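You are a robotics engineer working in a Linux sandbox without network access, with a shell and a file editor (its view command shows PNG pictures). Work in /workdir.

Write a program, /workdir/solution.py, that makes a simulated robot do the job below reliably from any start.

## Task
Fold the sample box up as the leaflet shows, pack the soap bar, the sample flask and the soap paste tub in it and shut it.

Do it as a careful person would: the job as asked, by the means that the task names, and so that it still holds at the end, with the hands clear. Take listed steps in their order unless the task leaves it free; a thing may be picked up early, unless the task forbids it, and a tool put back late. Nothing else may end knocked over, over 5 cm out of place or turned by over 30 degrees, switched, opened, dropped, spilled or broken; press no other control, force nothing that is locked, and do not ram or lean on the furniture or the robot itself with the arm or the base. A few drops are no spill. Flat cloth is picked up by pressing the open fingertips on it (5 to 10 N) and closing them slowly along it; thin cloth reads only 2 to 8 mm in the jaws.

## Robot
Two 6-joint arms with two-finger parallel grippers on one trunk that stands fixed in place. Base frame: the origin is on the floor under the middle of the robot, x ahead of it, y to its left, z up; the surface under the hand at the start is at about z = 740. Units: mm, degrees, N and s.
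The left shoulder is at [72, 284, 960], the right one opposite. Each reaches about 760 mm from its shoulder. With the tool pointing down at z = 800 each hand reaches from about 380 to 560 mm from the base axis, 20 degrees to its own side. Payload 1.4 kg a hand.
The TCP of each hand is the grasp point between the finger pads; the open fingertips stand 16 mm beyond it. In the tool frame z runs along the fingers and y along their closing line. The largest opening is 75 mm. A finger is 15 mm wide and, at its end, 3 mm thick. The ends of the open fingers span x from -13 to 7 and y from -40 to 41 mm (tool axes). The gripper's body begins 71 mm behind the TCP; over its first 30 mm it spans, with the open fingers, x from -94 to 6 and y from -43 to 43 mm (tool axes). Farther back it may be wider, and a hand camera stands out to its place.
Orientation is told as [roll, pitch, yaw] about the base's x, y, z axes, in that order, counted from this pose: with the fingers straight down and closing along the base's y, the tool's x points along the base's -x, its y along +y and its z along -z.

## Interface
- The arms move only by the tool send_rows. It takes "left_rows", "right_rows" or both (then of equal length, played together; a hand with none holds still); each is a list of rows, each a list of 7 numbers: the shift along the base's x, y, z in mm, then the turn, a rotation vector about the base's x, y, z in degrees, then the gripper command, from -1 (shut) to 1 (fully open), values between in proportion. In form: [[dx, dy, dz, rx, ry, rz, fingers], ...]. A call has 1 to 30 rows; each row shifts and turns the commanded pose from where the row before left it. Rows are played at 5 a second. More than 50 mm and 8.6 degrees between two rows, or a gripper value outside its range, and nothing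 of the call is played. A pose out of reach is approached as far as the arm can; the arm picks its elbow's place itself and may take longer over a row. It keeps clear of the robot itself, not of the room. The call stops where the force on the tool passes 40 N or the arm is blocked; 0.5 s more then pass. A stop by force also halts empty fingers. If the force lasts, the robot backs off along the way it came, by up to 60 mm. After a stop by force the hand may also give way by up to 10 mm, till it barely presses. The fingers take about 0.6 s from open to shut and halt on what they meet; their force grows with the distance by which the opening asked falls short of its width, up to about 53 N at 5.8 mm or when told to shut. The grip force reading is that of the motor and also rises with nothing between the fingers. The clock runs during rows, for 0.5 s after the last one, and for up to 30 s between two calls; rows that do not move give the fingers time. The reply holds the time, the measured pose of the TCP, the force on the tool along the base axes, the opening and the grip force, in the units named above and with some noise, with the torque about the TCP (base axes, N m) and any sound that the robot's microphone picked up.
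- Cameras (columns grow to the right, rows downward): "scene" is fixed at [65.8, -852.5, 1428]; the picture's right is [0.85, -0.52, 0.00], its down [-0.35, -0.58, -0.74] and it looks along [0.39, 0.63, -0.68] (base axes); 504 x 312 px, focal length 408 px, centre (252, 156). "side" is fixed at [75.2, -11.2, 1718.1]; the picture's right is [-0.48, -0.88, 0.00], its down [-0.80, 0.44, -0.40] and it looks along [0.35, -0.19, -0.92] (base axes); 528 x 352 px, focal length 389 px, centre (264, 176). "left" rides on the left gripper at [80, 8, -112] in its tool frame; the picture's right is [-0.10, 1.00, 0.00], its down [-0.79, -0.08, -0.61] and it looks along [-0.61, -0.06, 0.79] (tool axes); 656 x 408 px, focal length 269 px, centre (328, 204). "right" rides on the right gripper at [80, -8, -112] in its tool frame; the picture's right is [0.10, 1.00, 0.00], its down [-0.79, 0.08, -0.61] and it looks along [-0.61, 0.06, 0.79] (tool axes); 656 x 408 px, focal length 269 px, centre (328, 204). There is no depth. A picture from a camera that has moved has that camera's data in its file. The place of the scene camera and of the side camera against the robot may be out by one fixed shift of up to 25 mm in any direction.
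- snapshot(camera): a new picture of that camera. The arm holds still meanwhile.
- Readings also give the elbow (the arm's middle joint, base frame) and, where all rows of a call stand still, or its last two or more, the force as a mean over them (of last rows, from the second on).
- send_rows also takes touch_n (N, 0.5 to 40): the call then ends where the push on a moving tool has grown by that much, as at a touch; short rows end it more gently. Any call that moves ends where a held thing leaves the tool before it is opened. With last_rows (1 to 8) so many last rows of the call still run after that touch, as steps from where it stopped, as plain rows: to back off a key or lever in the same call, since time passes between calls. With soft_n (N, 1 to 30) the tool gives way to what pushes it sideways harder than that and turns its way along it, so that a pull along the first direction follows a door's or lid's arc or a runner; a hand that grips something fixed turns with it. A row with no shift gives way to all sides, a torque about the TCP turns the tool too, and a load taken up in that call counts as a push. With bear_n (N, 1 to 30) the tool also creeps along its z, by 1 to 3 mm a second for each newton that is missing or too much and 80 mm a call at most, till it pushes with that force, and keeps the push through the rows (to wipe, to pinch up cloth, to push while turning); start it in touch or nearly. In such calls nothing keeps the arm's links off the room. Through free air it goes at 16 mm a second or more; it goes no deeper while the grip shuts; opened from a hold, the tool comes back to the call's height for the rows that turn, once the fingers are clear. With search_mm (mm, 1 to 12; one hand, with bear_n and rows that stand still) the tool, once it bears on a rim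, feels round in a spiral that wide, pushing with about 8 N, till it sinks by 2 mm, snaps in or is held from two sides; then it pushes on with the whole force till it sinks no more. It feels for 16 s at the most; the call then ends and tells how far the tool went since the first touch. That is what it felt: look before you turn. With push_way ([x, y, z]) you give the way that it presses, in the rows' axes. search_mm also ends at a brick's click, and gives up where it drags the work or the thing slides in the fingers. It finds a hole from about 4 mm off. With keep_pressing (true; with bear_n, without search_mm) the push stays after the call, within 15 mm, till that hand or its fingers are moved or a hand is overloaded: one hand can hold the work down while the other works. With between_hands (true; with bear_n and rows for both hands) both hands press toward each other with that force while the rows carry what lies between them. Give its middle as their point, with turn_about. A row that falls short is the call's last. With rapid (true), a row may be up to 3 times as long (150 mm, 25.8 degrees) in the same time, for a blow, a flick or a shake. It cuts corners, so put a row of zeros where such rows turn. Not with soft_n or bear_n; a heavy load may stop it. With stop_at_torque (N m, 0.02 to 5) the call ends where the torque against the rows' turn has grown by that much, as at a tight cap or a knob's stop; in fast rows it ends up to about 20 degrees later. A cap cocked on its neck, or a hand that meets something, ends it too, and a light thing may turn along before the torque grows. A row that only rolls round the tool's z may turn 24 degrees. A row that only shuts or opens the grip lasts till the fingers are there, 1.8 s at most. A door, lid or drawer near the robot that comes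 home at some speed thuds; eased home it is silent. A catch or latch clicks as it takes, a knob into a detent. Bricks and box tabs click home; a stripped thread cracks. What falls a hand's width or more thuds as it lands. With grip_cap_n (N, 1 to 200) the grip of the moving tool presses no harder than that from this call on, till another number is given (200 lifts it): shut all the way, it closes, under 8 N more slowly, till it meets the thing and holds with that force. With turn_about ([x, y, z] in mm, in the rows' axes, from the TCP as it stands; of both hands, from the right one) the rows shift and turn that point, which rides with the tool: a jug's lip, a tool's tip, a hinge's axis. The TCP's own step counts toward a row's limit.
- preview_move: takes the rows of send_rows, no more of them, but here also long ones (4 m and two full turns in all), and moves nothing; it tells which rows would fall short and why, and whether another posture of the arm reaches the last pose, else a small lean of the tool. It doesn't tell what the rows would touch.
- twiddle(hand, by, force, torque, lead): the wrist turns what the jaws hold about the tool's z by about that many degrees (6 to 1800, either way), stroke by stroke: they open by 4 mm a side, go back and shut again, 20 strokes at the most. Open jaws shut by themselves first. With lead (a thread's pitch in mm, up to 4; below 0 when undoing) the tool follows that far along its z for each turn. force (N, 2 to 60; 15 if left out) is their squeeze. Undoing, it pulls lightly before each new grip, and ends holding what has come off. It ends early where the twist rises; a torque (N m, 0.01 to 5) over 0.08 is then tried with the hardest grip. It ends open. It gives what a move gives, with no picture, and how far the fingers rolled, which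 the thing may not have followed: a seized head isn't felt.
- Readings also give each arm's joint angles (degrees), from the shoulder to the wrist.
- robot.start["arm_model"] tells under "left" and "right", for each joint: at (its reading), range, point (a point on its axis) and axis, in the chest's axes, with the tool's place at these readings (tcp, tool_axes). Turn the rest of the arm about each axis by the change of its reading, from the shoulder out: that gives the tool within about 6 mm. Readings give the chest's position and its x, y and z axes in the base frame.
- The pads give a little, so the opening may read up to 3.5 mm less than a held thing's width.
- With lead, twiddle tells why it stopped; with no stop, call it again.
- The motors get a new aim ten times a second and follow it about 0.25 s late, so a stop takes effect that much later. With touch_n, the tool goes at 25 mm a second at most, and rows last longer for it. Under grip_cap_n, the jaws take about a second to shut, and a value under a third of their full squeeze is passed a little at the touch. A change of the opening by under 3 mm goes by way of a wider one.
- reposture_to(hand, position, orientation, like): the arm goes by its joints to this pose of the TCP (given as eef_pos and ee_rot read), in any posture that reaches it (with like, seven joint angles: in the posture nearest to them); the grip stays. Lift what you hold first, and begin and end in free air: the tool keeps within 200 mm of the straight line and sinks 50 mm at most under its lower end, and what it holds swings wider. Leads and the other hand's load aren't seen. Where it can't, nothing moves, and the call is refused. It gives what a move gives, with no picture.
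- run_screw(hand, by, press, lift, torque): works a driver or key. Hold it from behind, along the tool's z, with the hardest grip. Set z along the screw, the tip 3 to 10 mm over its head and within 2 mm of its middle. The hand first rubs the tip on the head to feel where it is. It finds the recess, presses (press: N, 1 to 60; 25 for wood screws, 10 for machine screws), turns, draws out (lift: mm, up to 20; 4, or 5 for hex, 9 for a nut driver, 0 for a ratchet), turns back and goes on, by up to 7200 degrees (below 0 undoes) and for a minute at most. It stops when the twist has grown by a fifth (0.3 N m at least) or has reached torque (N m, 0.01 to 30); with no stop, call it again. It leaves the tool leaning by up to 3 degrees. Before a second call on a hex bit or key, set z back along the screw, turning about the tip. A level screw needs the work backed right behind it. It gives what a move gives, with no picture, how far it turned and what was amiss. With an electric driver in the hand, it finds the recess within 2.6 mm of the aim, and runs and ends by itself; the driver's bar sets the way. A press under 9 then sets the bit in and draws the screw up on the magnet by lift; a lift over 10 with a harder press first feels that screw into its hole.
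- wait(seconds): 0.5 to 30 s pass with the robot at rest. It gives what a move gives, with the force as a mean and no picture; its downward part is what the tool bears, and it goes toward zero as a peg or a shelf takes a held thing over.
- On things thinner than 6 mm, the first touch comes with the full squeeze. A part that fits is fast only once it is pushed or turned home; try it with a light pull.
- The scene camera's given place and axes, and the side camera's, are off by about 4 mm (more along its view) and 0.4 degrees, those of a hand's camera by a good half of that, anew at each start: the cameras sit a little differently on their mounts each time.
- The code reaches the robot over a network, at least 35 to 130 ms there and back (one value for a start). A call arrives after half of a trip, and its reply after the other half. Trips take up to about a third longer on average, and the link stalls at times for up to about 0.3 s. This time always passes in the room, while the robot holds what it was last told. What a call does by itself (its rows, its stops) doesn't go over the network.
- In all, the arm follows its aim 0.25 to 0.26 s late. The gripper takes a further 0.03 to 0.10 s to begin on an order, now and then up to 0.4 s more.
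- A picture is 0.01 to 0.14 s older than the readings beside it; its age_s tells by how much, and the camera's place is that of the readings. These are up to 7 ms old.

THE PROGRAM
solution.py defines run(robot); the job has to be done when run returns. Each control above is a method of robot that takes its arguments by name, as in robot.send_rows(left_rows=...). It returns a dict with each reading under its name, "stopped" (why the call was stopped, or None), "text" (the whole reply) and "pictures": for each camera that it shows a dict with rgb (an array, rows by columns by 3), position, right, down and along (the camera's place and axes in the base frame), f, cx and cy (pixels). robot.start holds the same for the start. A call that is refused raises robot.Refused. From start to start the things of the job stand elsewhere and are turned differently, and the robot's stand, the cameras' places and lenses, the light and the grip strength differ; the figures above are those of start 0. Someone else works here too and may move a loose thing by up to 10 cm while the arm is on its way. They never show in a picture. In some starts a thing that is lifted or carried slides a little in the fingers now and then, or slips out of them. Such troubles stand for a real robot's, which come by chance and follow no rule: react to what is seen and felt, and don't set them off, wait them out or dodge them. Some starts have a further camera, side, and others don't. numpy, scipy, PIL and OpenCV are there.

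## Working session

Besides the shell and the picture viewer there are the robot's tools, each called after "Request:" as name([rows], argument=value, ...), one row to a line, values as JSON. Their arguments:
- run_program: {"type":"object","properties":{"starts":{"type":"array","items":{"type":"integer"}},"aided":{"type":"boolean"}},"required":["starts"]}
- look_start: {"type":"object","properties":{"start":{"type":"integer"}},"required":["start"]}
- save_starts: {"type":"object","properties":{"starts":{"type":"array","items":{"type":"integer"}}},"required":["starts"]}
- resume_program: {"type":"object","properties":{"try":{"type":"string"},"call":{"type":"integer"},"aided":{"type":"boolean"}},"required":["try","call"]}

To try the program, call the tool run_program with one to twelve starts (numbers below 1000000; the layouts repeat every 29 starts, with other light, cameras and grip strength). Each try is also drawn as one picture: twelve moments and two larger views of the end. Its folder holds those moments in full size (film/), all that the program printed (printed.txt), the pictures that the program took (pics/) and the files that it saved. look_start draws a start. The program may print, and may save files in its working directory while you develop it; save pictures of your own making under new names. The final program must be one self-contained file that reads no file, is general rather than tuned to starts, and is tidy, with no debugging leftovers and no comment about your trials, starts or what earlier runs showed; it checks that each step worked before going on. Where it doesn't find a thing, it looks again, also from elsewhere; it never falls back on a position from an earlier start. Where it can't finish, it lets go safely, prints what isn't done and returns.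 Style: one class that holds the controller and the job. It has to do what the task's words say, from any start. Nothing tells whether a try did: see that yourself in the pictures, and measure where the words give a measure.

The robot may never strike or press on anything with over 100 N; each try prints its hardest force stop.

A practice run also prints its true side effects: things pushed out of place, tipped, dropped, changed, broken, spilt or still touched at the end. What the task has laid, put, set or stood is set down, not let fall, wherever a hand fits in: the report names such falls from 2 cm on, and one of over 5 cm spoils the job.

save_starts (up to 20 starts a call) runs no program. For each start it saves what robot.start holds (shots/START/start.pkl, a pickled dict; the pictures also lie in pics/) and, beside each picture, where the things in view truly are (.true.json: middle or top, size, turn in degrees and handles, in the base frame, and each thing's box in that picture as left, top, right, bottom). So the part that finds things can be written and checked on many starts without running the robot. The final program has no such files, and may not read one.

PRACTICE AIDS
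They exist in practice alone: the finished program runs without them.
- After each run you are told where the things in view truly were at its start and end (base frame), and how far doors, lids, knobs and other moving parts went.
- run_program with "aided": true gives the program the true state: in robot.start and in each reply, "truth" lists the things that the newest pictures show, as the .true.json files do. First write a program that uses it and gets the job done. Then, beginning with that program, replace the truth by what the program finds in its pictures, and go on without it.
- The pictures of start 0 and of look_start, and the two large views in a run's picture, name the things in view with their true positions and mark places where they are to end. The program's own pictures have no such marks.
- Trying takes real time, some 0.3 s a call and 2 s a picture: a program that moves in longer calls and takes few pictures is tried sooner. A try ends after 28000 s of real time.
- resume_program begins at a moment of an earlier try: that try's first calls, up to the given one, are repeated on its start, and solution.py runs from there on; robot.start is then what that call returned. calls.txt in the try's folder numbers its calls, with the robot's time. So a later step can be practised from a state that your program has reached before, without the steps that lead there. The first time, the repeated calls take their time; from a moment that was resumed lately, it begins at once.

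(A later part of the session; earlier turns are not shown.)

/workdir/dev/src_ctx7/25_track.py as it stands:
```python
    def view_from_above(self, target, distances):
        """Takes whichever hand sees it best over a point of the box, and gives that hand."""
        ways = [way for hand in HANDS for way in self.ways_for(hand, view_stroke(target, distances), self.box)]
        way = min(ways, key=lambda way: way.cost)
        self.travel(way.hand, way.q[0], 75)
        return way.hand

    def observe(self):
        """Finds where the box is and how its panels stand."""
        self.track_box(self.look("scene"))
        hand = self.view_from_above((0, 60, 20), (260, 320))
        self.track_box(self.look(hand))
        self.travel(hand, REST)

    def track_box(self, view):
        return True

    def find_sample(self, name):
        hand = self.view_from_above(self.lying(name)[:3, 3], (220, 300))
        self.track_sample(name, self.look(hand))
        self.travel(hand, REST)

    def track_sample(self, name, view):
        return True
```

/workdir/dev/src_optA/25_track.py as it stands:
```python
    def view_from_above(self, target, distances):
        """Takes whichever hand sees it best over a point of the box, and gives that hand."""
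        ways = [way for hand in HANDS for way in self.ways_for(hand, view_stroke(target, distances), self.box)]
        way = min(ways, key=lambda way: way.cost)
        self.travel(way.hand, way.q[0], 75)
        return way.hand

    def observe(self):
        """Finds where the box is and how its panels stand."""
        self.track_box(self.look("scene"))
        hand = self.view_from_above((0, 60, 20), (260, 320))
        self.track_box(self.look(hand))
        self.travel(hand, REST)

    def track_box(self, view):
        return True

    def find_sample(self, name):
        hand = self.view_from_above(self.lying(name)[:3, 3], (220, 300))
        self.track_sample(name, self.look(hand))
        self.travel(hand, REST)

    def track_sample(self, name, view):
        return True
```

```bash
cd /workdir && cat src/45_front.py src/47_pack.py src/48_lid.py src/60_job.py src/90_run.py
```

```text
    @staticmethod
    def raise_key(angle, short=0):
        """A key with a fingertip under the inner wall, pushing the front wall up to an angle."""
        edge = carry(turn(EX, angle) @ shift(0, 49.1, 0) @ turn(EX, np.interp(angle, (0, 10), (30, 40))), (0, 52.6, -4.5))
        tip = edge - carry(turn(EX, max(72, angle + 40)), 16 * EY) + short * EY
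        tip[2] = max(tip[2], 3)
        push = carry(turn(EX, max(55, angle + 15)), np.interp(angle, (-1, 12, 40), (0, 4.5, 3.4)) * EZ)
        width = np.interp(angle, (25, 75), (0, 58))
        return shift(*tip) @ turn(EX, -np.interp(angle, (5, 40), (27, 35))) @ shift(0, width / 2, 0), width, push

    @staticmethod
    def roll_key(angle):
        """A key with the inner fingertip rolling the inner wall over while the other comes to back the front wall."""
        tilt, width, inward, down = (np.interp(angle, (40, 55, 75, 100, 130), values) for values in (
            (35, 35, 35, 30, 18), (58, 58, 56, 48, 36), (3.5, 3.5, 3, 3, 2), (1, 5, 7, 9, 11)))
        tip = carry(shift(0, 0, 49.1) @ turn(EX, angle), (0, 2.5, 36)) + 1.5 * EY
        return shift(*tip) @ turn(EX, -tilt) @ shift(0, width / 2, 0), width, (0, -inward, -down)

    @staticmethod
    def hook_key(angle):
        """A key with the outer fingertip pushing the front wall up to an angle, and the inner one above the hooked inner wall."""
        tip = carry(turn(EX, angle), (0, np.interp(angle, (30, 80), (46, 32)), -2))
        return shift(*tip) @ turn(EX, -35) @ shift(0, 35, 0), 70, carry(turn(EX, max(60, angle)), 2.5 * EZ)

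    def roll_stroke(self):
        """Jaws near one end of the front wall, with the gripper's body over the other end, where it comes down at last."""
        keys = [(shift(0, 0, 25) @ self.raise_key(-1, 18)[0], 0, FREE), self.raise_key(-1, 18), self.raise_key(15), self.raise_key(60),
                self.roll_key(50), self.roll_key(95), (shift(0, -3.4, 15), 26, -10 * EZ), (shift(0, -3.4, 8), 12, -15 * EZ)]
        place, pitch, flip = grid((-45, -65), range(-20, 11, 10), (0, 180))
        pitches = np.where(np.arange(len(keys)) < len(keys) - 1, pitch[:, None], 20)
        grips = (turn(EZ, flip) @ shift(place, 0, 1))[:, None] @ turn(EY, pitches) @ DOWN
        return make_stroke([self.crease("front wall")], [0], (grips, (pitch / 30) ** 2 + (place / 100) ** 2), keys, FRONT + SIDES)

    def roll_front(self, way):
        """Pushes the front wall up, rolls the inner wall over the ears and pinches both together."""
        hook = self.angles["wall top"] + self.angles["inner wall"]
        if hook < 70:
            start = self.raise_key(-1, 18)[0]
            self.approach(way, shift(0, 0, 25) @ start, 0)
            self.go(way, start, speed=40)
            self.settle(way.hand, 2)
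            self.go(way, self.raise_key(-1)[0], speed=25)
            self.follow(way, [self.raise_key(angle) for angle in range(0, 90, 2)])
        else:
            start = shift(0, 15, 0) @ self.hook_key(max(self.angles["front wall"], 8))[0]
            self.approach(way, shift(0, 0, 35) @ start, 70)
            self.go(way, start, speed=40)
            self.follow(way, [self.hook_key(angle) for angle in np.linspace(max(self.angles["front wall"], 8), 86, 20)])
        for chunk in np.array_split(np.arange(40 if hook < 70 else 85, 131, 3), 3):
            self.follow(way, [self.roll_key(angle) for angle in chunk])
        keys = [(shift(0, y, 20) @ turn(EX, tilt), 0, -10 * EZ) for y, tilt in np.linspace((-11, -15), (-3.4, 0), 5)]
        self.follow(way, keys, grip_cap_n=30)
        self.grip(way.hand, 0)
        self.grip(way.hand, 0, grip_cap_n=200)
        if not 6.5 < self.reading[way.hand + "_width"] < 12:
            raise InterruptedError("the inner wall did not come down")
        self.angles.update(dict.fromkeys(FRONT[:3], 90))

    def lock_front(self, way):
        """Bears on the rolled wall with the gripper's body, and squeezes it till its tabs click into the floor."""
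        key = shift(0, self.reached(way)[1, 3], 8) @ way.last_grip @ inverse(way.grip)
        self.grip(way.hand, 13)
        self.go(way, key, speed=25)
        for force in (14, 23, 25, 27, 27, 27):
            self.go(way, key, push=-force * EZ, at=RAIL)
            self.locked = self.clicks > 1
            self.grip(way.hand, 0)
            self.grip(way.hand, 13)
            if self.locked:
                self.angles.update(dict.fromkeys(FRONT + SIDES, 89.5))
                break
        self.go(way)
        self.grip(way.hand, 30)
        self.go(way, shift(0, -3, 70))

    # ---- packing

    def sample_ways(self, name, grips, first, second):
        """Ways to hold a sample at one of the second places with a grip that also serves at one of the first."""
        keys = [(shift(0, 0, height), SAMPLES[name][0][1] + 12, FREE) for height in (35, 0)]
        ways = []
        for hand in HANDS:
            firsts = self.ways_for(hand, make_stroke(*first, grips, keys, (name,)), self.box)[:24]
            if firsts:
                shared = np.array([way.grip for way in firsts]), np.array([way.cost for way in firsts])
                ways += self.ways_for(hand, make_stroke(*second, shared, keys, (name,)), self.box)
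        return sorted(ways, key=lambda way: way.cost)

    def lying(self, name):
        """Where a sample's underside is, in the box."""
        return inverse(self.box) @ self.items[name] @ shift(0, 0, -SAMPLES[name][0][2] / 2)

    def is_inside(self, name):
        return name in self.items and np.all(np.abs(self.lying(name)[:2, 3]) < (88, 80))

    def is_packed(self, name):
        """Whether a sample lies in the box, clear of where the wings and the flap come down."""
        if not self.is_inside(name):
            return False
        (length, width, _), pose = SAMPLES[name][0], self.lying(name)
        reach = np.abs(pose[:2, :2]) @ (length / 2, width / 2) if length > width else width / 2
        return np.all(np.abs(pose[:2, 3] - (0, 7)) + reach < (79, 71)) and pose[2, 3] < 12

    def free_places(self, name, route=()):
        """Places on the mat where a sample can be put down clear of all else, and of the box on a route."""
        x, y, yaw = grid(range(-385, 0, 45), range(-480, 441, 45), range(0, 360, 45))
        places = self.table @ shift(x, y, 0) @ turn(EZ, yaw)
        blocks = BODY + self.room + [block for box in (self.box, *route) for block in self.loose_blocks(box, (name,), -9)]
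        blocks.append((self.box, (-90, -80, 0), (90, 80, 50)))
        places = places[(clearance((carry(places, [(-25, 0, 0), (25, 0, 0)]), 28), blocks) > 18) & (places[:, 0, 3] > 220)]
        return inverse(self.box) @ places, np.linalg.norm((places - self.items[name])[:, :3, 3], axis=1) / 400

    def slots(self, name):
        """A sample's places in the box; those that another sample takes up cost most."""
        (length, width, height), across, along = SAMPLES[name]
        x, yaw = grid(across, range(0, 360, 180 if length > width else 30))
        places = shift(x, along, CARD) @ turn(EZ, yaw)
        ends = carry(self.box @ places, [(end * (length - width) / 2, 0, height / 2) for end in (-1, 0, 1)])
        return places, np.clip(-clearance((ends, width / 2), self.room + self.loose_blocks(self.box, (*PANELS, name))), 0, None)

    def plan_transfer(self, name, route):
        """The way to put a sample out of a route's way, or else into the box, if need be by way of a better place on the mat."""
        size, here, slots = SAMPLES[name][0], ([self.lying(name)], [0]), self.slots(name)
        if route:
            return next(iter(self.sample_ways(name, sample_grips(size, True), here, self.free_places(name, route))), None)
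        ways = self.sample_ways(name, sample_grips(size, False), here, slots)
        if not ways or ways[0].cost > 3.5:
            stops = self.sample_ways(name, sample_grips(size, False), slots, self.free_places(name))
            stops = list({way.base.tobytes(): way for way in stops[::-1] if not ways or way.cost < ways[0].cost - 1}.values())
            if stops:
                stops = [way.base for way in stops], [way.cost for way in stops]
                ways = self.sample_ways(name, sample_grips(size, True), here, stops) or ways
        return ways[0] if ways else None

    def transfer(self, name, put):
        """Takes a sample to where a way puts it."""
        hand, (length, width, height) = put.hand, SAMPLES[name][0]
        pick = SimpleNamespace(hand=hand, base=self.lying(name), grip=put.grip)

        def held():
            return self.reading[hand + "_width"] > 15

        self.come_to(pick, shift(0, 0, 35), width + 20)
        before = pick.base
        if not self.track_sample(name, self.look(hand)) or np.linalg.norm(gap(before, self.lying(name))) > 15:
            raise InterruptedError("it is not where it was")
        pick.base = self.lying(name)
        self.go(pick, shift(0, 0, 25))
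        self.settle(hand, 2)
        self.go(pick, np.eye(4), speed=30)
        self.settle(hand, 3, 1)
        self.grip(hand, 0, grip_cap_n=40)
        del self.items[name]
        self.arms[hand].load = carry(inverse(put.grip), [(end * (length - width) / 2, 0, height) for end in (-1, 1)])
        if held() and self.go(pick, shift(0, 0, 20)):
            self.travel(hand, self.joints(hand, self.place_of(put, shift(0, 0, 65 if put.base[2, 3] > 1 else 20))))
        if held():
            self.settle(hand, 2)
            self.go(put, shift(0, 0, 10), speed=40)
        if held():
            self.settle(hand, 2)
            self.go(put, np.eye(4), push=-4 * EZ, speed=12)
        self.arms[hand].load = np.zeros((0, 3))
        self.items[name] = self.tip(hand) @ inverse(put.grip) @ shift(0, 0, height / 2)
        self.go(put)
        self.grip(hand, self.reading[hand + "_width"] + 11, grip_cap_n=200)
        self.move(hand, shift(0, 0, 55) @ self.aim(hand))

    def open_key(self, angle):
        return self.crease("back wall") @ turn(EX, angle - self.angles["back wall"]) @ inverse(self.crease("back wall"))

    def open_stroke(self, angle):
        keys = [(shift(0, 0, 30), 30, FREE)] + [(self.open_key(part), 30, FREE) for part in np.linspace(0, angle, 3)]
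        keys.append((self.open_key(angle / 2) @ shift(0, 0, 40), 30, FREE))
        grips = [np.concatenate(part) for part in zip(*(self.pinch_grips(name, (-15, 15)) for name in WINGS))]
        return make_stroke([np.eye(4)], [0], grips, keys, LID)

    def raise_lid(self, way, angle):
        self.approach(way, shift(0, 0, 30), 30)
        self.go(way, np.eye(4), speed=40)
        self.grip(way.hand, 0, grip_cap_n=30)
        self.check_card(way.hand)
        self.go(way, *(self.open_key(part) for part in np.linspace(0, angle, 7)), push=1.5 * EZ)
        self.note(self.robot.wait(seconds=10))
        self.go(way, *(self.open_key(part) for part in np.linspace(angle, angle / 2, 4)))
        self.grip(way.hand, 30, grip_cap_n=200)
        self.go(way, self.open_key(angle / 2) @ shift(0, 0, 40))
        self.angles["back wall"] = 22

    @staticmethod
    def lid_key(angle):
        """A key with the shut fingers behind the lid, which stands at an angle to the table."""
        wall = min(angle, 90)
        lid = turn(EX, wall) @ shift(0, 49, 0) @ turn(EX, angle - wall)
        tip = carry(lid, (0, 153, -3.5)) - carry(turn(EX, max(70, angle)), np.interp(angle, (90, 140, 157), (40, 60, 75)) * EY)
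        push = carry(turn(EX, np.interp(angle, (20, 60, 100, 160), (70, 70, 100, 170))), np.interp(angle, (60, 135), (1.5, 2.2)) * EZ)
        return shift(*tip[:2], max(tip[2], 4)) @ turn(EX, -35), 0, push

    @staticmethod
    def tuck_key(lid, flap, force=0):
        """A key with one fingertip on the flap and the other on the lid."""
        edge = shift(0, 0, 49) @ turn(EX, lid) @ shift(0, 152.9, 0)
        front = carry(edge @ turn(EX, flap), (0, 27, -CARD / 2))
        along, below = carry(inverse(edge), front)[1:] + (0, CARD / 2)
        tilt = lid - 180 + np.degrees(np.arcsin(below / FORK))
        return shift(*front) @ turn(EX, tilt) @ shift(0, FORK / 2, 0), FORK, (0, force, -1.5)

    def lid_angle(self):
        """The angle at which the fingers come to meet the lid."""
        _, y, z = self.edge("lid")
        return min(np.degrees(np.arctan2(z, y - 81.5)) - 2, 75)

    def shut_stroke(self):
        lean, yaw = grid(range(-30, 31, 15), range(0, 181, 30))
        grips = turn(EY, lean) @ turn(EZ, yaw) @ DOWN, (lean / 30) ** 2
        keys = [(shift(0, 30, 10) @ self.lid_key(self.lid_angle())[0], 0, FREE)]
        keys += [self.lid_key(max(angle, self.lid_angle())) for angle in (0, 55, 90, 130, 157)]
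        keys += [(shift(0, 30, 80) @ turn(EX, -25), 0, FREE), (shift(0, 8, 2) @ turn(EX, -25), 0, -HOLD * EZ)]
        return make_stroke([self.crease("back wall")], [0], grips, keys, LID + ("left back ear", "right back ear"))

    def tuck_stroke(self):
        keys = [(shift(0, 0, 45) @ ON_SOAP, 0, FREE), (ON_SOAP, 0, -14 * EZ), (shift(0, -10, 25) @ self.tuck_key(157, 60)[0], FORK, FREE),
                self.tuck_key(157, 60), self.tuck_key(168, 104, 6), (shift(0, -146 + FORK / 2, 52), FORK, -8 * EZ),
                (shift(0, -146 + FORK / 2, 85), FORK, FREE)]
        return make_stroke([self.crease("back wall")], [0], jaw_grips(), keys, LID + FRONT + tuple(SAMPLES), 2)

    def shut_lid(self, way, flap):
        fork = way.hold
        self.approach(fork, shift(0, 0, 45) @ ON_SOAP, 0)
        self.press(fork, ON_SOAP, 14)
        keys = [self.lid_key(angle) for angle in np.arange(self.lid_angle(), 127, 2)]
        self.come_to(way, shift(0, 30, 10) @ keys[0][0], 0)
        self.go(way, keys[0][0])
        self.follow(way, keys)
        self.go(fork)
        self.go(fork, shift(0, -30, 45) @ ON_SOAP)
        self.angles.update({"back wall": 90, "lid": 36})
        self.travel(fork.hand, REST)
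        self.follow(way, [self.lid_key(angle) for angle in np.arange(127, 158)])
        self.settle(way.hand, 2.5)
        first = self.tuck_key(157, self.angles["lid flap"])[0]
        self.angles["lid"] = 67
        self.come_to(fork, shift(0, -10, 25) @ first, FORK)
        self.go(fork, shift(0, 0, 12) @ first)
        self.settle(fork.hand, 2)
        self.go(fork, first, push=-1.5 * EZ, speed=20)
        stand = shift(0, 2.5, -CARD / 2) @ turn(EX, -25)
        stand = shift(0, -tip_corner(stand @ way.grip, -EY)[1] + 2.5, -tip_corner(stand @ way.grip, -EZ)[2] - CARD / 2) @ stand
        self.go(way, shift(0, 15, 15) @ self.lid_key(157)[0], shift(0, 15, 80) @ stand, shift(0, 6, 20) @ stand)
        self.press(way, stand, HOLD)
        back = np.clip(tip_corner(self.reached(way) @ way.grip, -EY)[1] - CARD / 2, 0, 6)
        fork.base = fork.base @ shift(0, back, 0)
        force = 4
        self.follow(fork, [self.tuck_key(*part) for part in np.linspace((157, self.angles["lid flap"], 0), (160, flap, force), 15)])
        for _ in range(5):
            miss = self.tuck_key(160, flap)[0][1, 3] - self.reached(fork)[1, 3]
            if miss < 1.5:
                break
            force += min(0.2 * miss + 0.2, 1.2)
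            self.follow(fork, [self.tuck_key(160, flap, force)])
        self.follow(fork, [self.tuck_key(lid, flap, force) for lid in np.arange(160, 168.6, 0.5)])
        self.go(fork, shift(0, -158 + FORK / 2, 57), push=-2 * EZ, speed=15)
        for force in range(2, 14):
            self.go(fork, shift(0, -152 + FORK / 2, 52), push=-force * EZ, speed=15)
            if carry(self.reached(fork), FORK / 2 * EY)[2] < 49.5:
                break
        self.note(self.robot.wait(seconds=20))
        self.angles.update({"back wall": 88, "lid": 92, "lid flap": 88})
        self.go(fork)
        self.go(fork, shift(0, -152 + FORK / 2, 85), speed=30)
        self.go(way)
        self.go(way, shift(0, 25, 70) @ stand)

    # ---- the job

    def better_place(self, stroke, hold, limit, least):
        """A route to where a stroke costs under a limit, or else the least, with that cost."""
        best = None
        for count, route in enumerate(self.box_routes()):
            way = self.plan(stroke, route[-1], hold, least)
            if way and self.carry_way(route[-1], []):
                least, best = way.cost, route
            if best and least < limit + count / 200:
                break
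        return best, least

    def prepare(self, stroke, hold=None, limit=2.5):
        """The way to do a stroke, after the box has been slid to where that goes well."""
        way = self.plan(stroke, self.box, hold)
        for _ in range(3):
            if way and way.cost < limit + 0.7 or not self.can_slide():
                break
            route, least = self.better_place(stroke, hold, limit, way.cost - 0.7 if way else 99)
            if not route:
                break
            self.clear_way(route)
            self.slide_box(route)
            way, limit = self.plan(stroke, self.box, hold), max(limit, least)
        if not way:
            raise InterruptedError("no arm can get at it")
        return way

    def clear_way(self, route):
        """Puts aside the samples that the box would meet on a route."""
        points = carry(np.array(route), self.card_points()).reshape(-1, 3)
        for name in list(self.items):
            if not self.is_inside(name) and block_distance(points, sample_block(name, self.items[name])).min() < 4:
                self.pack(name, route)
                self.withdraw()

    def can_slide(self):
        return max(self.angles[name] for name in SIDES) > 40

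    def fold_panel(self, name):
        angle = 102 if name == "lid flap" else 140
        while angle > 90 and not self.can_slide() and not self.plan(self.lift_stroke(name, angle - 90), self.box):
            angle -= 10
        way = self.prepare(self.lift_stroke(name, angle - 90))
        if self.angles[name] < 15:
            self.lift(name, way)
        else:
            self.straddle(name, way)
        self.pinch_up(name, way, angle)

    def fold_wing(self, name):
        self.overbent[name] = self.overbent.get(name, 148) + 5
        self.flatten(name, self.prepare(self.lift_stroke(name, 50)), self.overbent[name])

    def fold_ear(self, name):
        start = max(self.angles[name], 0)
        for end in (150, 125, 105, 85, 65):
            way = self.plan(self.ear_stroke(name, start, end), self.box)
            if way and way.cost < 3.5 and (end == 150 or rest_angle(end) > start + 20):
                return self.twist_ear(name, way, start, end)
        end = 150 if start > 20 else 85
        self.twist_ear(name, self.prepare(self.ear_stroke(name, start, end)), start, end)

    def crease_front(self, name):
        way = self.prepare(self.lift_stroke(name, 0, 40), limit=1.8)
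        self.lift(name, way)
        self.go(way, lift_pose(0, 56, 40), width=60)

    def fold_front(self):
        way = self.prepare(self.roll_stroke(), floor_hold(), 4.5)
        self.hold_down(way.hold)
        self.roll_front(way)
        self.lock_front(way)

    def fold_back(self):
        stroke = self.open_stroke(65)
        way = self.prepare(stroke, floor_hold(), 3.5)
        self.hold_down(way.hold)
        self.raise_lid(way, 65)

    def pack(self, name, route=()):
        self.find_sample(name)
        if self.is_packed(name):
            return
        for margin in (10, 2, -8):
            self.room = furniture(self.table, margin)
            way = self.plan_transfer(name, route)
            if way:
                return self.transfer(name, way)
        raise InterruptedError("no arm can get at it")

    def shut_box(self):
        self.shut_lid(self.prepare(self.shut_stroke(), self.tuck_stroke(), 4), 104)

    def open_steps(self):
        """The steps that are not yet done, in their order, each as its words, its action and the panels that it moves."""
        angles = self.angles
        lid_flat, lid_shut = self.edge("lid")[2] < 32, angles["back wall"] + angles["lid"] > 172
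        steps = [(angles[name] < 76, f"fold the {name} up", partial(self.fold_panel, name), [name]) for name in SIDES]
        steps += [(angles[name] < 80 and lid_flat, f"fold the {name} in", partial(self.fold_ear, name), [name]) for name in EARS]
        steps += [(not self.locked and self.edge("inner wall")[2] < 12 > angles["front wall"], "crease the inner wall",
                   partial(self.crease_front, "inner wall"), FRONT[:3]), (not self.locked, "roll the front wall over", self.fold_front, FRONT)]
        for name in WINGS:
            steps += [(lid_flat and angles[name] < 72, f"fold the {name} up", partial(self.fold_panel, name), [name]),
                      (lid_flat and (angles[name] < 87 or name not in self.overbent), f"fold the {name} in", partial(self.fold_wing, name), [name])]
        steps += [(lid_flat and angles["lid flap"] < 42, "fold the lid flap in", partial(self.fold_panel, "lid flap"), ["lid flap"]),
                  (lid_flat, "fold the back wall up", self.fold_back, LID[:2])]
        steps += [(not lid_shut and not self.is_packed(name), f"pack the {name}", partial(self.pack, name), FRONT[:1]) for name in SAMPLES]
        steps.append((not lid_shut, "shut the lid", self.shut_box, LID[:3]))
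        steps = [step for needed, *step in steps if needed]
        if angles["left side"] < 15 > angles["right side"]:
            ways = [self.plan(self.lift_stroke(name, 50), self.box) or self.plan(self.lift_stroke(name, 0), self.box) for name in SIDES]
            if ways[1] and (not ways[0] or ways[1].cost < ways[0].cost):
                steps[:2] = steps[1::-1]
        return steps

    def withdraw(self):
        """Lets go and takes both hands away."""
        for hand, arm in self.arms.items():
            if arm.push.any():
                self.move(hand)
            if self.reading[hand + "_width"] > arm.width + 1.5:
                self.grip(hand, self.reading[hand + "_width"] + 14, grip_cap_n=200)
        for hand in sorted(HANDS, key=lambda hand: -self.aim(hand)[2, 3]):
            height = self.aim(hand)[2, 3] - TABLE
            if height < 30:
                self.move(hand, self.aim(hand) @ shift(0, 0, height - 40))
            self.travel(hand, REST)
        self.room = furniture(self.table, 10)

    def work(self):
        self.survey()
        self.observe()
        tries = Counter()
        while steps := self.open_steps():
            words, action, focus = steps[0]
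            if tries[words] > 6:
                print("Not done:", "; ".join(step[0] for step in steps))
                return
            self.variant = tries[words]
            tries[words] += 1
            self.attempt(words, action, focus)
        print("The box is folded, packed and shut.")

    def attempt(self, words, action, focus):
        try:
            action()
        except (InterruptedError, self.robot.Refused) as trouble:
            print(f"Could not {words}: {trouble}")
        self.withdraw()
        self.observe(focus)



def run(robot):
    BoxPacker(robot).work()
```

```bash
cd /workdir && cat src/25_track.py dev/devtail.py
```

```text
    # ---- keeping track

    def in_sight(self, hand, q, points):
        """Which points of the box a hand's camera sees past its fingers and the robot's body, and how near they are."""
        view, cameras = self.robot.start["pictures"][hand], self.pose_at(hand, q) @ self.arms[hand].mount
        points, eyes = carry(self.box, points), cameras[:, None, :3, 3]
        x, y, z = np.moveaxis(carry(inverse(cameras), points), -1, 0)
        past = points + (eyes - points) * (800 - points[:, 2:]) / (eyes - points)[..., 2:]
        seen = ((np.abs(x) * view["f"] < 0.92 * view["cx"] * z) & (np.abs(y) * view["f"] < 0.9 * view["cy"] * z)
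                & (y < 0.9 * np.maximum(np.abs(x) - 0.3 * z, 0) - 0.16 * z) & (np.minimum(past, 2 * past - points)[..., 0] > 165))
        return seen * np.interp(z, (150, 400), (1, 0.6)) * np.interp(unit(eyes - points)[..., 2], (0.4, 0.85), (0.3, 1))

    def view_of(self, points, weights, distances, least=0):
        """The picture of the hand that can see most of some points of the box, and which of them it shows."""
        stroke, choices = view_stroke(np.average(points, 0, weights), distances), []
        for hand in HANDS:
            if ways := self.ways_for(hand, stroke, self.box):
                sights = self.in_sight(hand, np.array([way.q[0] for way in ways]), points)
                choices += [(sight @ weights * (1 - way.cost / 15), way, sight) for way, sight in zip(ways, sights)]
        worth, way, sight = max(choices, key=lambda choice: choice[0], default=(0, None, None))
        if worth <= least:
            return [], False
        self.travel(way.hand, way.q[0], 75)
        view = self.look(way.hand)
        self.travel(way.hand, REST)
        return [view], sight > 0

    def box_state(self):
        return np.r_[self.box[:2, 3], heading(self.box), list(self.angles.values())]

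    def track_box(self, views, margins):
        """Fits the box to views, seeking it farther off where need be; gives how sure the fit is."""
        fixed = FRONT + SIDES if self.locked else ()
        margins, fits = {name: margins[name] for name in PANELS if name in margins and name not in fixed}, []
        for reach in (20, 112):
            if not fits or fits[0][1] < 0.6:
                fits.append(fit_box(views, self.box_state(), margins, reach))
        state, sure = max(fits, key=lambda fit: fit[1] + 0.15 * (fit is fits[0]))
        if sure > 0.35:
            self.put_box(on_table(*state[:3]))
            self.angles.update({name: angle for name, angle in zip(PANELS, state[3:]) if name not in fixed})
        return sure

    def observe(self, focus=()):
        """Finds where the box and the samples are and how the panels stand, most closely those in focus."""
        for wanted in (0.75, 0.5, 0):
            views, margins = [self.look("scene")], dict.fromkeys(focus, 12)
            self.track_box(views, dict.fromkeys(focus, 40))
            before, points = self.box, self.card_points()
            weights = np.repeat([1 / len(PANELS) + (name in focus) / max(len(focus), 1) for name in PANELS], len(points) // len(PANELS))
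            for least in (0, 0.13 * weights.sum()):
                view, shown = self.view_of(points, weights, (200, 260, 320), least)
                views, weights = views + view, np.where(shown, 0.05, 1) * weights
            sure = self.track_box(views, dict.fromkeys(SIDES + EARS + LID[2:], 40) | margins)
            if sure > wanted and np.linalg.norm(gap(before, self.box)) < 40:
                break
            focus = (*focus, "front wall", "back wall")
        for view in views:
            self.spot_samples(view)

    def sight_sample(self, name, view):
        """A sample's pose as a view shows it, and the share of its silhouette that bears this out."""
        fits = [fit_sample(name, view, patch) for patch in sample_patches(name, view, self.table)]
        pose, share = max(fits, key=lambda fit: fit[1], default=(np.eye(4), 0))
        turned = heading(inverse(pose) @ self.items.get(name, pose))
        return pose @ turn(EZ, turned if name == "soap paste tub" else 180 * round(turned / 180)), share

    def spot_samples(self, view):
        """Notes the samples that a view shows for the first time, or clearly in another place."""
        for name in SAMPLES:
            pose, share = self.sight_sample(name, view)
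            moved = np.linalg.norm(gap(self.items.get(name, np.eye(4)), pose))
            if share > 0.5 and moved > (np.linalg.norm((view["pose"] - pose)[:3, 3]) / 60 if share > 0.8 else 40):
                self.items[name] = pose

    def track_sample(self, name, view):
        pose, share = self.sight_sample(name, view)
        if share > 0.35:
            self.items[name] = pose
        return share > 0.35

    def find_sample(self, name):
        """Looks closely at a sample where it was last seen, then all over the mat."""
        x, y = grid((-330, -130), (-300, -100, -450, 150, 380))
        spots = [self.lying(name)[:3, 3]] if name in self.items else []
        for spot in spots + list(carry(inverse(self.box) @ self.table, np.c_[x, y, 0 * x])):
            for _ in range(2):
                views, _ = self.view_of(spot + 55 * COMPASS, np.ones(len(COMPASS)), (170, 220, 280, 340))
                for view in views:
                    self.spot_samples(view)
                if not views or not self.track_sample(name, views[0]):
                    break
                if np.linalg.norm(spot - (spot := self.lying(name)[:3, 3])) < 40:
                    return
        raise InterruptedError(f"the {name} is not to be seen")


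import pickle, time, os, sys
DRY=globals().get('DRY');MODE='guard'
np.set_printoptions(precision=1, suppress=True, linewidth=200)
SH={'inner wall':'iw','wall top':'wt','front wall':'fw','back wall':'bw','lid':'lid','lid flap':'flap','left side':'Ls','right side':'Rs','left front ear':'Lfe','right front ear':'Rfe','left back ear':'Lbe','right back ear':'Rbe','left lid wing':'Lw','right lid wing':'Rw'}
class Link:
    def __init__(s, robot, owner): s.r=robot; s.o=owner; s.start=robot.start; s.Refused=robot.Refused
    def __getattr__(s, name):
        def call(**k):
            try: r=getattr(s.r,name)(**k)
            except s.Refused as e: s.o.p('!! refused',name,str(e)[:150]);raise
            s.o.calls+=1
            if 'truth' in r:
                s.o.seen=r['truth']
                for t in r['truth']: s.o.T[t['name'].replace('sample box ','')]=t
            if r.get('stopped') or 'out of reach' in r['text']: s.o.p(s.o.calls,'stop',(r['stopped'] or '')[8:200],*[l[:150] for l in r['text'].split('\n') if 'reach' in l],*['w%.1f g%.0f'%(r[h+'_width'],r[h+'_gripper_force']) for h in HANDS],s.o.truth())
            return r
        return call
class Dev(BoxPacker):
    def __init__(s, robot, state=None):
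        s.calls=0; s.T={}; s.seen=robot.start.get('truth',[])
        for t in s.seen: s.T[t['name'].replace('sample box ','')]=t
        if state: s.__dict__.update(pickle.loads(state)); s.robot=Link(robot,s)
        else: super().__init__(Link(robot,s))
        s.log=open('log.txt','w')
        for a in s.arms.values(): a.__dict__.setdefault('load',np.zeros((0,3)));a.push=np.r_[a.push,0,0][:6]
    def p(s,*a): print(*a,file=s.log,flush=True)
    def mark(s,name):
        pickle.dump({k:v for k,v in s.__dict__.items() if k not in('robot','log','fit')},open(f'state_{name}.pkl','wb'))
        s.p('MARK',name,'call',s.calls)
    def truth(s):
        o=[]
        for t in s.seen:
            n=t['name'].replace('sample box ','')
            if n in SH and (abs(t['now'])>0.5 or (SH[n]+'=')[:3] in getattr(s,'told',{})): o.append('%s=%.0f'%(SH[n],t['now']+1e-3))
            if n in SAMPLES or 'leaflet' in n: o.append('%s(%d %d %d y%d t%d)'%(n[-3:],*t['centre'],t['yaw'],t['tilt']))
            if t['name']=='sample box': o.append('box(%d %d %d y%d t%d)'%(*t['centre'],t['yaw'],t['tilt']))
        new=[x for x in sorted(o) if s.__dict__.setdefault('told',{}).get(x[:3])!=x];s.told.update({x[:3]:x for x in new})
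        return ' '.join(new)
    def true_place(s):
        b=s.T['sample box'];return np.array([*b['centre'][:2],b['yaw']])
    def play(s,tracks,**k):
        for h,t in tracks.items():
            m=min(leeway(q) for q,*_ in t)
            if m<2: s.p('!! leeway',h,round(m),min((q for q,*_ in t),key=leeway))
            assert m>-5
        q0={h:s.read_joints(h) for h in tracks}
        try: return super().play(tracks,**k)
        finally:
            with open('moves.pk','ab') as f:
                for h in tracks: a=s.arms[h];pickle.dump((h,sys._getframe(1).f_code.co_name,q0[h],s.read_joints(h),joints_for(h,a.sent@shift(0,0,TIP)),a.way,a.push,a.aim-s.true_joints(h),len(tracks[h])),f)
            r=s.reading;B=inverse(s.box) if s.box is not None else np.eye(4)
            extra=[l for l in r['text'].split('\n') if not l.startswith(('left_','right_','chest','clock','left joints','right joints')) and 'mean' not in l and 'stops so far' not in l]
            s.p(s.calls,r['clock'],*['%s aim%s e%s F%s w%.1f g%.0f'%(h[0].upper(),(B@s.aim(h))[:3,3].round().astype(int),gap(B@s.aim(h),B@s.tip(h))[:3],(B[:3,:3]@r[h+'_ft_force']).round().astype(int),r[h+'_width'],r[h+'_gripper_force']) for h in tracks],*extra,s.truth())
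    def look(s,camera):
        v=super().look(camera)
        pickle.dump(dict({k:x for k,x in v.items() if k not in('image','mat','hidden','covered','plain','edges')},angles=s.angles,T=s.T,seen=s.seen,box=s.box,arms=s.arms,reading={k:x for k,x in s.reading.items() if k!='pictures'}),open('v%03d_%s.pkl'%(s.calls,camera),'wb'))
        v['file']='v%03d_%s.pkl'%(s.calls,camera);s.p(s.calls,'look',camera,s.truth())
        return v
    def find_mount(s,*a):
        if not DRY: super().find_mount(*a)
    def fit_blank(s,view,guess,reach):
        if DRY: return guess,0,0
        t=time.process_time();o=super().fit_blank(view,guess,reach);s.p('  fit_blank seen',o[2],gap(guess,o[0]),'%.1fs'%(time.process_time()-t));return o
    def calibrate(s):
        super().calibrate();s.p('  calib',s.box_state()[:3],*[s.arms[h].error[:6] for h in HANDS])
    def survey(s):
        super().survey()
        for x in s.sightings: del x.view
        s.scene_pose=1
        if s.T: s.off=s.box@inverse(on_table(*s.true_place()))
        s.p('  survey',s.scene_shift,gap(np.eye(4),s.table),list(s.items))
    def compare(s,tag,guard):
        if not s.T or not hasattr(s,'off'): return s.p('  vis',tag,s.box_state().round().astype(int),*[s.lying(n)[:3,3].round() for n in s.items])
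        B=s.off@on_table(*s.true_place());e=gap(np.eye(4),inverse(B)@s.box)[[0,1,5]]
        t={n:s.T[n]['now'] if n in s.T and not(s.locked and n in FRONT+SIDES) else s.angles[n] for n in PANELS};d={n:s.angles[n]-t[n] for n in PANELS}
        d['inner wall']+=d.pop('wall top')+d['front wall'];d['lid']+=d['back wall']
        it={n:(s.items[n][:3,3]-carry(s.off,s.T[n]['centre'])) for n in s.items if n in s.T}
        bad=guard and (np.abs(e).max()>9 or max(map(abs,d.values()))>13)
        s.p('!! vision' if bad else '  vis',tag,e,*['%s=%.0f(%.0f)'%(SH[n],s.angles[n],t[n]) for n in d if guard and abs(d[n])>3],*['%s%s'%(n[-3:],x.round()) for n,x in it.items() if guard and np.abs(x).max()>8])
        if bad and MODE=='guard': s.put_box(B);s.angles.update(t)
    def observe(s,*a):
        t=time.process_time();super().observe(*a);s.compare('obs %.0fs'%(time.process_time()-t),1)
    def check_box(s,w):
        try: super().check_box(w)
        finally: s.compare('chk',0)
    def track_box(s,views,m):
        pickle.dump(([v['file'] for v in views],s.box_state(),m,s.locked),open('tracks.pk','ab'))
        q=super().track_box(views,m);s.p('  sure %.2f'%q,len(views));return q
    def track_sample(s,name,view):
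        P,q=s.sight_sample(name,view);s.p('  sample',name,'%.2f'%q,P[:3,3]-carry(getattr(s,'off',np.eye(4)),s.T[name]['centre']) if name in s.T else '')
        return super().track_sample(name,view)
    def transfer(s,n,w): show(s,w);super().transfer(n,w)
    def prepare(s,*a,**k):
        t=time.process_time();w=super().prepare(*a,**k);show(s,w);return w
    def slide_box(s,t):
        s.p('=to',gap(np.eye(4),inverse(s.table)@t[-1])[[0,1,5]].round());super().slide_box(t)
    def check_card(s,h):
        if not DRY: super().check_card(h)
    def attempt(s,words,method,arguments):
        s.n=getattr(s,'n',0)+1;s.p('== STEP',s.n,words);t=time.process_time()
        def m(*a):
            try: method(*a)
            except InterruptedError as e: s.p('!! failed',e);raise
        super().attempt(words,m,arguments);s.mark(str(s.n));s.p('cpu %.0f'%(time.process_time()-t))
        s.tr=getattr(s,'tr',[])+[words]
        if s.n>=globals().get('LAST',99) or s.tr.count(words)>=globals().get('MAXTRY',4)+('ear' in words) or time.time()>BUILT+globals().get('MINUTES',55)*60: raise SystemExit
def retruth(c):
    if not hasattr(c,'off'): c.off=c.box@inverse(on_table(*c.true_place()))
    c.box=c.off@on_table(*c.true_place())

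def trueroom(c):
    for n in ('soap bar','sample flask','soap paste tub'):
        if n in c.T:
            t=c.T[n];c.items[n]=getattr(c,'off',np.eye(4))@shift(*t['centre'])@turn(EZ,t['yaw'])
def show(c,w):
    for x in (w,getattr(w,'hold',None)):
        if x: R=(x.base@x.grip);c.p('  way',x.hand,'cost %.2f'%x.cost,'base',x.base[:3,3],'z',R[:3,2],'x',R[:3,0])
def setroom(c,tb):
    P=c.table=on_table(*tb)
    c.room=furniture(P,10)
def trueangles(c):
    for n in PANELS:
        if n in c.T: c.angles[n]=c.T[n]['now']
```

```bash
cd /workdir && W=170 dev/st 085_start4 21; grep 'vis obs\|Lw=\|Rw=' runs/085_start4/log.txt | tail -30 | cut -c1-200 | head -0
```

```text
== STEP 21 shut the lid
 way left cost 2.24 base [0. 81.5 1.4] z [0.5 0. -0.9] x [-0.9 0. -0.5]
 way right cost 0.13 base [0. 81.5 1.4] z [-0.2 0. -1.] x [-1. 0. 0.2]
648  R[-22 -25 71] e[-2.5 -4.5 -4.7] F[2 -1 1] w0.1 g42
 vis chk [0.9 1. -0.4]
650  R[-22 -25 32] e[-2.1 -3.3 -2.4] F[-1 -1 3] w0.1 g42
651  R[-22 -25 32] e[-0.8 -2.1 -1.3] F[-1 -1 -3] w0.1 g42
652  R[-22 -25 26] e[-2.1 -1.6 0.4] F[0 -4 8] w0.1 g42 bar(330 -162 754 y-39 t0)
653  R[-22 -25 26] e[-1.9 -2.1 -1.4] F[1 -3 18] w0.1 g42 ask(409 -149 753 y-41 t0) bar(331 -161 754 y-39 t0) tub(385 -212 753 y134 t0)
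654  L[0 290 36] e[-2.3 -1.2 -1.2] F[-6 -4 0] w0.0 g39
655  L[0 260 26] e[-2.3 0.5 -0.2] F[7 3 -3] w0.0 g39 flap=56 lid=5
657  L[0 25 131] e[-3.2 -5.9 2.4] F[1 1 4] w0.0 g39 bar(331 -160 754 y-39 t0) box(369 -167 741 y-40 t0) bw=91 flap=58 lid=37
658  R[-22 -25 26] e[-2.6 1. 0.8] F[1 -2 5] w0.1 g42 lid=38
659  R[-22 -55 71] e[-4.3 -1.6 -2.3] F[1 2 -2] w0.1 g42 bar(331 -159 754 y-39 t0)
660  R[52 -178 309] e[-1.9 -2.4 -1.1] F[0 2 3] w0.1 g42 Lbe=90 Rbe=90 bar(331 -160 754 y-39 t0) box(369 -168 741 y-40 t0) flap=57
662  L[0 11 84] e[-2. -4.9 1.8] F[0 1 4] w0.0 g39 lid=67
663  L[0 11 84] e[-2. -3.3 -0.7] F[-1 -1 4] w0.0 g39 lid=68
664  L[0 11 84] e[-0.8 -0.7 0.1] F[3 -2 1] w0.0 g39 bw=90 lid=69
665  R[0 -71 126] e[-2.8 -4.5 -3.8] F[1 -1 2] w45.4 g0
666  R[0 -61 113] e[-4. -5.9 -3.5] F[-1 -2 1] w45.4 g0
667  R[0 -61 113] e[-3.4 -3.8 -2.4] F[-2 -3 -1] w45.4 g0
668  R[0 -61 113] e[-0.5 1.3 -0.1] F[-2 -3 -1] w45.4 g0
669  R[0 -61 101] e[-1.1 0.4 -3.] F[0 0 1] w45.4 g0
670  L[0 94 24] e[-1. -3.4 1.9] F[1 1 2] w0.0 g39
671  L[0 88 10] e[-1.1 -0.5 1.6] F[0 1 2] w0.0 g39
672  L[0 88 4] e[-3.7 0.9 -1.7] F[-3 2 7] w0.0 g39
673  L[0 88 4] e[-7.1 -0.5 -6.5] F[-1 1 19] w0.0 g39
674  R[0 -44 84] e[-1. 4.3 0.1] F[-3 -5 1] w45.8 g0 Lbe=89 Rbe=89 ask(412 -146 753 y-40 t0) bar(334 -157 754 y-38 t0) box(373 -164 741 y-39 t0) bw=86 flap=88 lid=76 tub(3
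675  R[0 -48 65] e[-0.1 5.3 8.2] F[2 -4 10] w46.0 g2 Rfe=91 bar(335 -157 754 y-38 t0) flap=92 fw=91 lid=79
676  R[0 -53 59] e[0.7 11.3 19.1] F[0 -4 13] w45.3 g0 Rfe=90 flap=90 fw=89
677  R[0 -47 54] e[0.7 5.9 23.7] F[1 -7 19] w45.1 g0
678  R[0 -47 54] e[0.8 6. 23.7] F[0 -8 18] w45.1 g0
679  R[0 -47 54] e[0.7 6. 23.6] F[1 -6 19] w45.1 g0
680  R[0 -47 54] e[0.8 6. 23.5] F[3 -6 21] w45.1 g0
681  R[0 -47 54] e[0.8 6. 23.3] F[2 -6 21] w45.1 g0 flap=89
682  R[0 -47 54] e[0.8 6. 23.3] F[2 -7 21] w45.1 g0
683  R[0 -47 54] e[0.8 6.1 23.2] F[2 -7 23] w45.1 g0 bar(334 -157 754 y-38 t0)
684  R[0 -47 54] e[0.8 5.9 23.2] F[3 -6 24] w45.1 g0 Rw=99
685  R[0 -47 54] e[0.8 6.1 23.2] F[2 -7 24] w45.1 g0
686  R[0 -47 54] e[0.9 6. 23.1] F[3 -7 27] w45.1 g0
687  R[0 -47 54] e[1.1 5.9 23.] F[2 -6 27] w45.1 g0
688  R[0 -47 54] e[1.3 6. 22.8] F[2 -7 28] w45.1 g0
690  R[0 -47 54] e[0.5 6.3 24.2] F[2 -6 16] w45.2 g0
691  R[0 -47 87] e[0. 0.6 -0.8] F[0 0 -2] w45.7 g1 box(372 -164 741 y-39 t0) flap=63 fw=90 lid=77
692  L[0 88 4] e[-4.4 -0.9 -3.1] F[-6 2 5] w0.0 g39 flap=60
693  L[0 113 74] e[1.4 -0.1 -1.6] F[0 0 -2] w0.0 g39
694  R[52 -178 309] e[-2.2 -1. 2.] F[-2 1 -2] w45.7 g0 Lw=90 Rbe=88 bar(334 -158 754 y-38 t0) box(372 -165 741 y-39 t0) bw=54 lid=48
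695  L[-379 348 309] e[-0.8 2. 2.4] F[2 1 3] w0.0 g39 lid=47
 sure 0.48 1
697  L[-33 65 203] e[1.2 -5.6 2.1] F[-8 4 -3] w75.0 g0 bar(334 -157 754 y-38 t0) box(373 -165 741 y-40 t0) bw=52 lid=56
699  L[-379 347 309] e[-1. 0.3 2.9] F[3 1 2] w75.0 g0 box(373 -165 741 y-39 t0) lid=46
700  R[6 -44 117] e[0.6 -2.9 -5.] F[0 0 1] w75.0 g0
702  R[54 -177 309] e[-1.4 -2.1 2.] F[0 1 -3] w75.0 g0
 sure 0.78 3
 vis obs 11s [-0.5 1.2 -0.9] lid=56(46)
MARK 21 call 702
```

```bash
cd /workdir && W=170 dev/st 085_start18 23 | tail -42
```

```text
753  L[0 26 132] e[0.3 -3.4 3.5] F[-3 3 2] w0.3 g43 Lbe=90 bar(397 80 754 y35 t0) flap=59 lid=36
754  R[-22 -26 27] e[-2.4 1.9 1.] F[-4 -1 5] w0.1 g44
755  R[-22 -56 72] e[2.1 -2. -0.7] F[0 1 -2] w0.1 g43 bw=91
756  R[-359 -300 313] e[-1.9 -1.1 6.8] F[0 1 -1] w0.1 g43 Rbe=90
758  L[0 11 84] e[1.4 -2. 0.2] F[0 1 3] w0.3 g43 ask(393 160 753 y40 t0) lid=66
759  R[0 -69 126] e[-1.3 2.6 -0.1] F[-6 0 -1] w45.7 g0 lid=67
760  R[0 -59 113] e[0.6 -1. 2.6] F[1 0 2] w45.7 g0
761  R[0 -59 113] e[1.2 -0.2 -0.4] F[-1 -1 2] w45.7 g0
762  R[0 -59 101] e[-3.9 -0.7 -2.1] F[1 1 2] w45.7 g0 bw=90 lid=68
763  L[0 93 23] e[-3.4 1. 0.1] F[0 0 1] w0.3 g44 lid=69
764  L[0 87 9] e[3.2 -0.5 0.6] F[-3 2 2] w0.3 g43
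765  L[0 87 3] e[5.4 0.7 -2.2] F[0 3 4] w0.3 g44
766  L[0 87 3] e[6. 2.7 -5.8] F[1 2 19] w0.3 g43 wt=86
767  R[0 -41 85] e[-3.7 5.4 2.3] F[-1 -4 4] w45.7 g1 Lbe=89 Lw=95 Rbe=89 ask(390 161 753 y38 t0) bar(392 81 754 y33 t0) box(407 112 741 y33 t0) bw=87 flap=60 lid=83 tub(4
768  R[0 -45 66] e[3.9 4.3 11.3] F[0 -2 4] w45.9 g1 flap=41 lid=88
769  R[0 -50 61] e[0.1 4.6 3.7] F[-6 -1 2] w45.7 g0 Lbe=90 Rbe=90 bw=90 lid=86
770  R[0 -44 56] e[0.7 -1. 6.6] F[-7 -2 4] w45.7 g0 bw=91 flap=37
771  R[0 -44 56] e[0.6 -0.9 6.4] F[-4 -1 5] w45.7 g0
772  R[0 -44 56] e[0.7 -1. 5.9] F[-4 -1 5] w45.7 g0
773  R[0 -44 56] e[0.5 -1.1 4.5] F[-5 -1 8] w45.7 g0 flap=32
774  R[0 -44 56] e[0.3 -1.1 4.] F[-4 -1 7] w45.7 g0 flap=30 lid=87
775  R[0 -44 56] e[0.4 -1. 3.7] F[-4 -1 8] w45.7 g0 flap=29
776  R[0 -44 56] e[0.3 -1.3 3.2] F[-2 -1 9] w45.7 g0 flap=28
777  R[0 -44 56] e[-0. -0.8 2.6] F[-2 0 9] w45.7 g0 flap=26
778  R[0 -44 56] e[-0.4 -0.8 2.1] F[-2 0 10] w45.7 g0 bw=90 flap=23
779  R[0 -44 56] e[-0.2 -0.9 0.7] F[-1 0 11] w45.6 g0 flap=16 lid=88
780  R[0 -44 56] e[-0.9 0.1 -0.9] F[-2 0 11] w45.6 g0 ask(391 161 753 y38 t0) bw=89 flap=6 lid=89
781  R[0 -44 56] e[-1.1 0.1 -1.1] F[-2 0 12] w45.6 g0
783  R[0 -44 56] e[1.5 -1.5 0.7] F[-5 -1 3] w45.7 g0 bar(393 81 754 y33 t0)
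784  R[0 -44 89] e[1.1 -1.1 0.4] F[0 0 -3] w45.7 g0 Lbe=89 Rbe=89 bw=86 flap=22 lid=80
785  L[0 87 3] e[5.2 1.3 -3.3] F[2 4 6] w0.3 g43
786  L[0 112 73] e[3.5 3.1 -3.4] F[0 -2 -2] w0.3 g42 flap=23
787  R[-359 -300 313] e[-1.8 -1.2 4.6] F[1 -2 2] w45.7 g0 Rbe=86 bw=50 flap=24 lid=53
788  L[45 247 309] e[-2.3 1.1 4.1] F[-1 -1 -2] w0.3 g43
 sure 0.62 1
790  R[-19 60 197] e[-3.5 2.9 3.1] F[-8 -1 -1] w74.9 g0
792  R[-347 -302 313] e[-0.6 -2.6 4.4] F[2 -1 2] w74.9 g0
793  R[-13 -38 95] e[-1.9 3.4 -0.2] F[-5 -2 0] w74.9 g0 Lw=94
795  R[-347 -302 313] e[-1.1 -0.8 4.6] F[2 0 2] w74.9 g0 bw=49
 sure 0.80 3
 vis obs 6s [-0.8 -1.6 -0.1]
MARK 23 call 795
```

```bash
cd /workdir && grep -l 'R\[0 -4[0-9] 8[0-9]\]\|L\[0 -4[0-9] 8[0-9]\]' runs/*/log.txt; for f in $(grep -l 'R\[0 -4[0-9] 8[0-9]\]\|L\[0 -4[0-9] 8[0-9]\]' runs/*/log.txt | grep -v 'start4\|start18'); do echo $f; grep -B1 -A4 -m1 '[RL]\[0 -[34][0-9] 8[0-9]\].*w4[56]' $f | cut -c1-190 | sed 's/\(ask\|bar\|tub\)([^)]*)//g'; done 2>&1 | tail -70; ls dev/*.md notes* 2>/dev/null
```

```text
(no output)
```

```bash
cd /workdir && for f in $(grep -l 'aim\[ *0 -[34][0-9] *8[0-9]\].*w4[56]' runs/*/log.txt | grep -v '085_start4\|085_start18'); do echo $f; grep -B1 -A3 -m1 'aim\[ *0 -[34][0-9] *8[0-9]\].*w4[56]' $f | sed 's/\(ask\|bar\|tub\)([^)]*)//g; s/  */ /g' | cut -c1-130 ; grep -o ' bw=[0-9]*\| lid=[0-9]*' $f | tail -2 | tr '\n' ' '; done 2>&1 | tail -70; ls runs | sed 's/_.*//' | uniq -c | tail -25 | tr '\n' ' '
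```

```text
runs/082_start18/log.txt
=back 5.373096989043891
562 1346.3 R aim[ 0 -40 85] e[-6.3 5.5 -1.7] F[-3 -5 2] w46.8 g2 Lbe=89 Rbe=89 box(380 118 741 y31 t0) bw=86 flap=102 lid=76
563 look right 
564 1350.7 R aim[ 0 -43 66] e[-9.3 5.3 -2.6] F[-1 -2 3] w46.8 g1 box(377 119 741 y29 t0) bw=87 flap=98 lid=84
565 look right 
 lid=94  lid=95 runs/085_start0/log.txt
726 1948.9 R aim[ 0 89 2] e[ 0.5 3.6 -1.6] F[ 1 2 25] w0.0 g36 
727 1952.6 L aim[ 0 -41 85] e[ 5.9 4.8 -0.6] F[ 3 -7 2] w45.8 g1 Lbe=89 Rbe=89 Rw=96 box(388 -63 741 y-178 t0) bw=86 flap=98 lid=7
728 1956.8 L aim[ 0 -44 66] e[4.9 3.6 0.7] F[ 1 -3 3] w45.7 g1 lid=83
729 1960.3 L aim[ 0 -49 61] e[ 2.3 5. -0.1] F[ 3 -4 2] w45.7 g1 bw=87 flap=90 lid=89
730 1961.5 L aim[ 0 -43 56] e[ 2.6 -1.4 -0.3] F[ 3 -4 1] w45.4 g0 Lbe=90 flap=88 lid=92 
 lid=93  bw=92 runs/085_start13/log.txt
833 2203.7 L aim[ 0 90 3] e[-5. 5.3 -5.5] F[-5 4 26] w0.0 g37 
834 2207.3 R aim[ 0 -39 84] e[ 1. 4. -0.2] F[-6 -7 1] w46.7 g1 Lbe=89 Rbe=89 Rw=95 box(318 16 741 y5 t0) bw=85 flap=103 lid=75 
835 2211.7 R aim[ 0 -42 65] e[ 1.8 1.1 -1.8] F[ 2 -1 1] w46.6 g1 Rw=94 box(319 16 741 y5 t0) bw=87 flap=102 lid=83 
836 2215.0 R aim[ 0 -47 59] e[ 1.8 1.3 -0.5] F[-4 -3 3] w46.1 g0 box(319 15 741 y5 t0) flap=90 lid=89 
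837 2216.2 R aim[ 0 -41 54] e[ 2.3 -4. -1.1] F[-5 -4 2] w46.3 g0 Rbe=90 flap=88 lid=92
 bw=88  lid=90 runs/085_start23/log.txt
921 2246.3 R aim[ 0 89 1] e[ 1.6 5.9 -3.2] F[ 1 3 17] w0.1 g40 bw=0
922 2249.9 L aim[ 0 -39 85] e[ 8.4 17.7 -1.6] F[-1 -1 2] w46.3 g0 
923 2254.2 L aim[ 0 -43 66] e[ 8.2 18.8 0.1] F[4 2 0] w46.3 g0 
924 2257.6 L aim[ 0 -47 60] e[ 5. 1.7 -5. ] F[-3 -1 -1] w46.3 g0 
925 2258.7 L aim[ 0 -42 55] e[ 5.4 -0.5 -5.3] F[ 1 -1 1] w46.3 g0 
 lid=40  bw=6 runs/085_start3/log.txt
894 2194.2 L aim[ 0 87 3] e[-2.8 0.4 0.5] F[-2 1 26] w0.2 g42 bw=2
895 2197.8 R aim[ 0 -43 84] e[-2. 16.1 4. ] F[-1 -6 0] w46.4 g0 lid=-2 wt=82
896 2202.0 R aim[ 0 -47 65] e[-6.6 18.9 5.3] F[ 1 5 -2] w46.4 g0 
897 2205.4 R aim[ 0 -52 59] e[-2.6 2.2 -6.3] F[-1 -7 0] w46.0 g0 bw=1
898 2206.6 R aim[ 0 -46 54] e[-3.6 -5.6 -1.7] F[-2 -9 2] w46.2 g0 
 bw=19  lid=       1 061       1 062       1 063       1 064       1 065       1 066       1 067       1 068       1 069       1 070       1 071       1 072       1 073       1 074       1 075       1 076       1 077       1 078       1 079       1 080       1 081       1 082       1 083       8 084      10 085 
```

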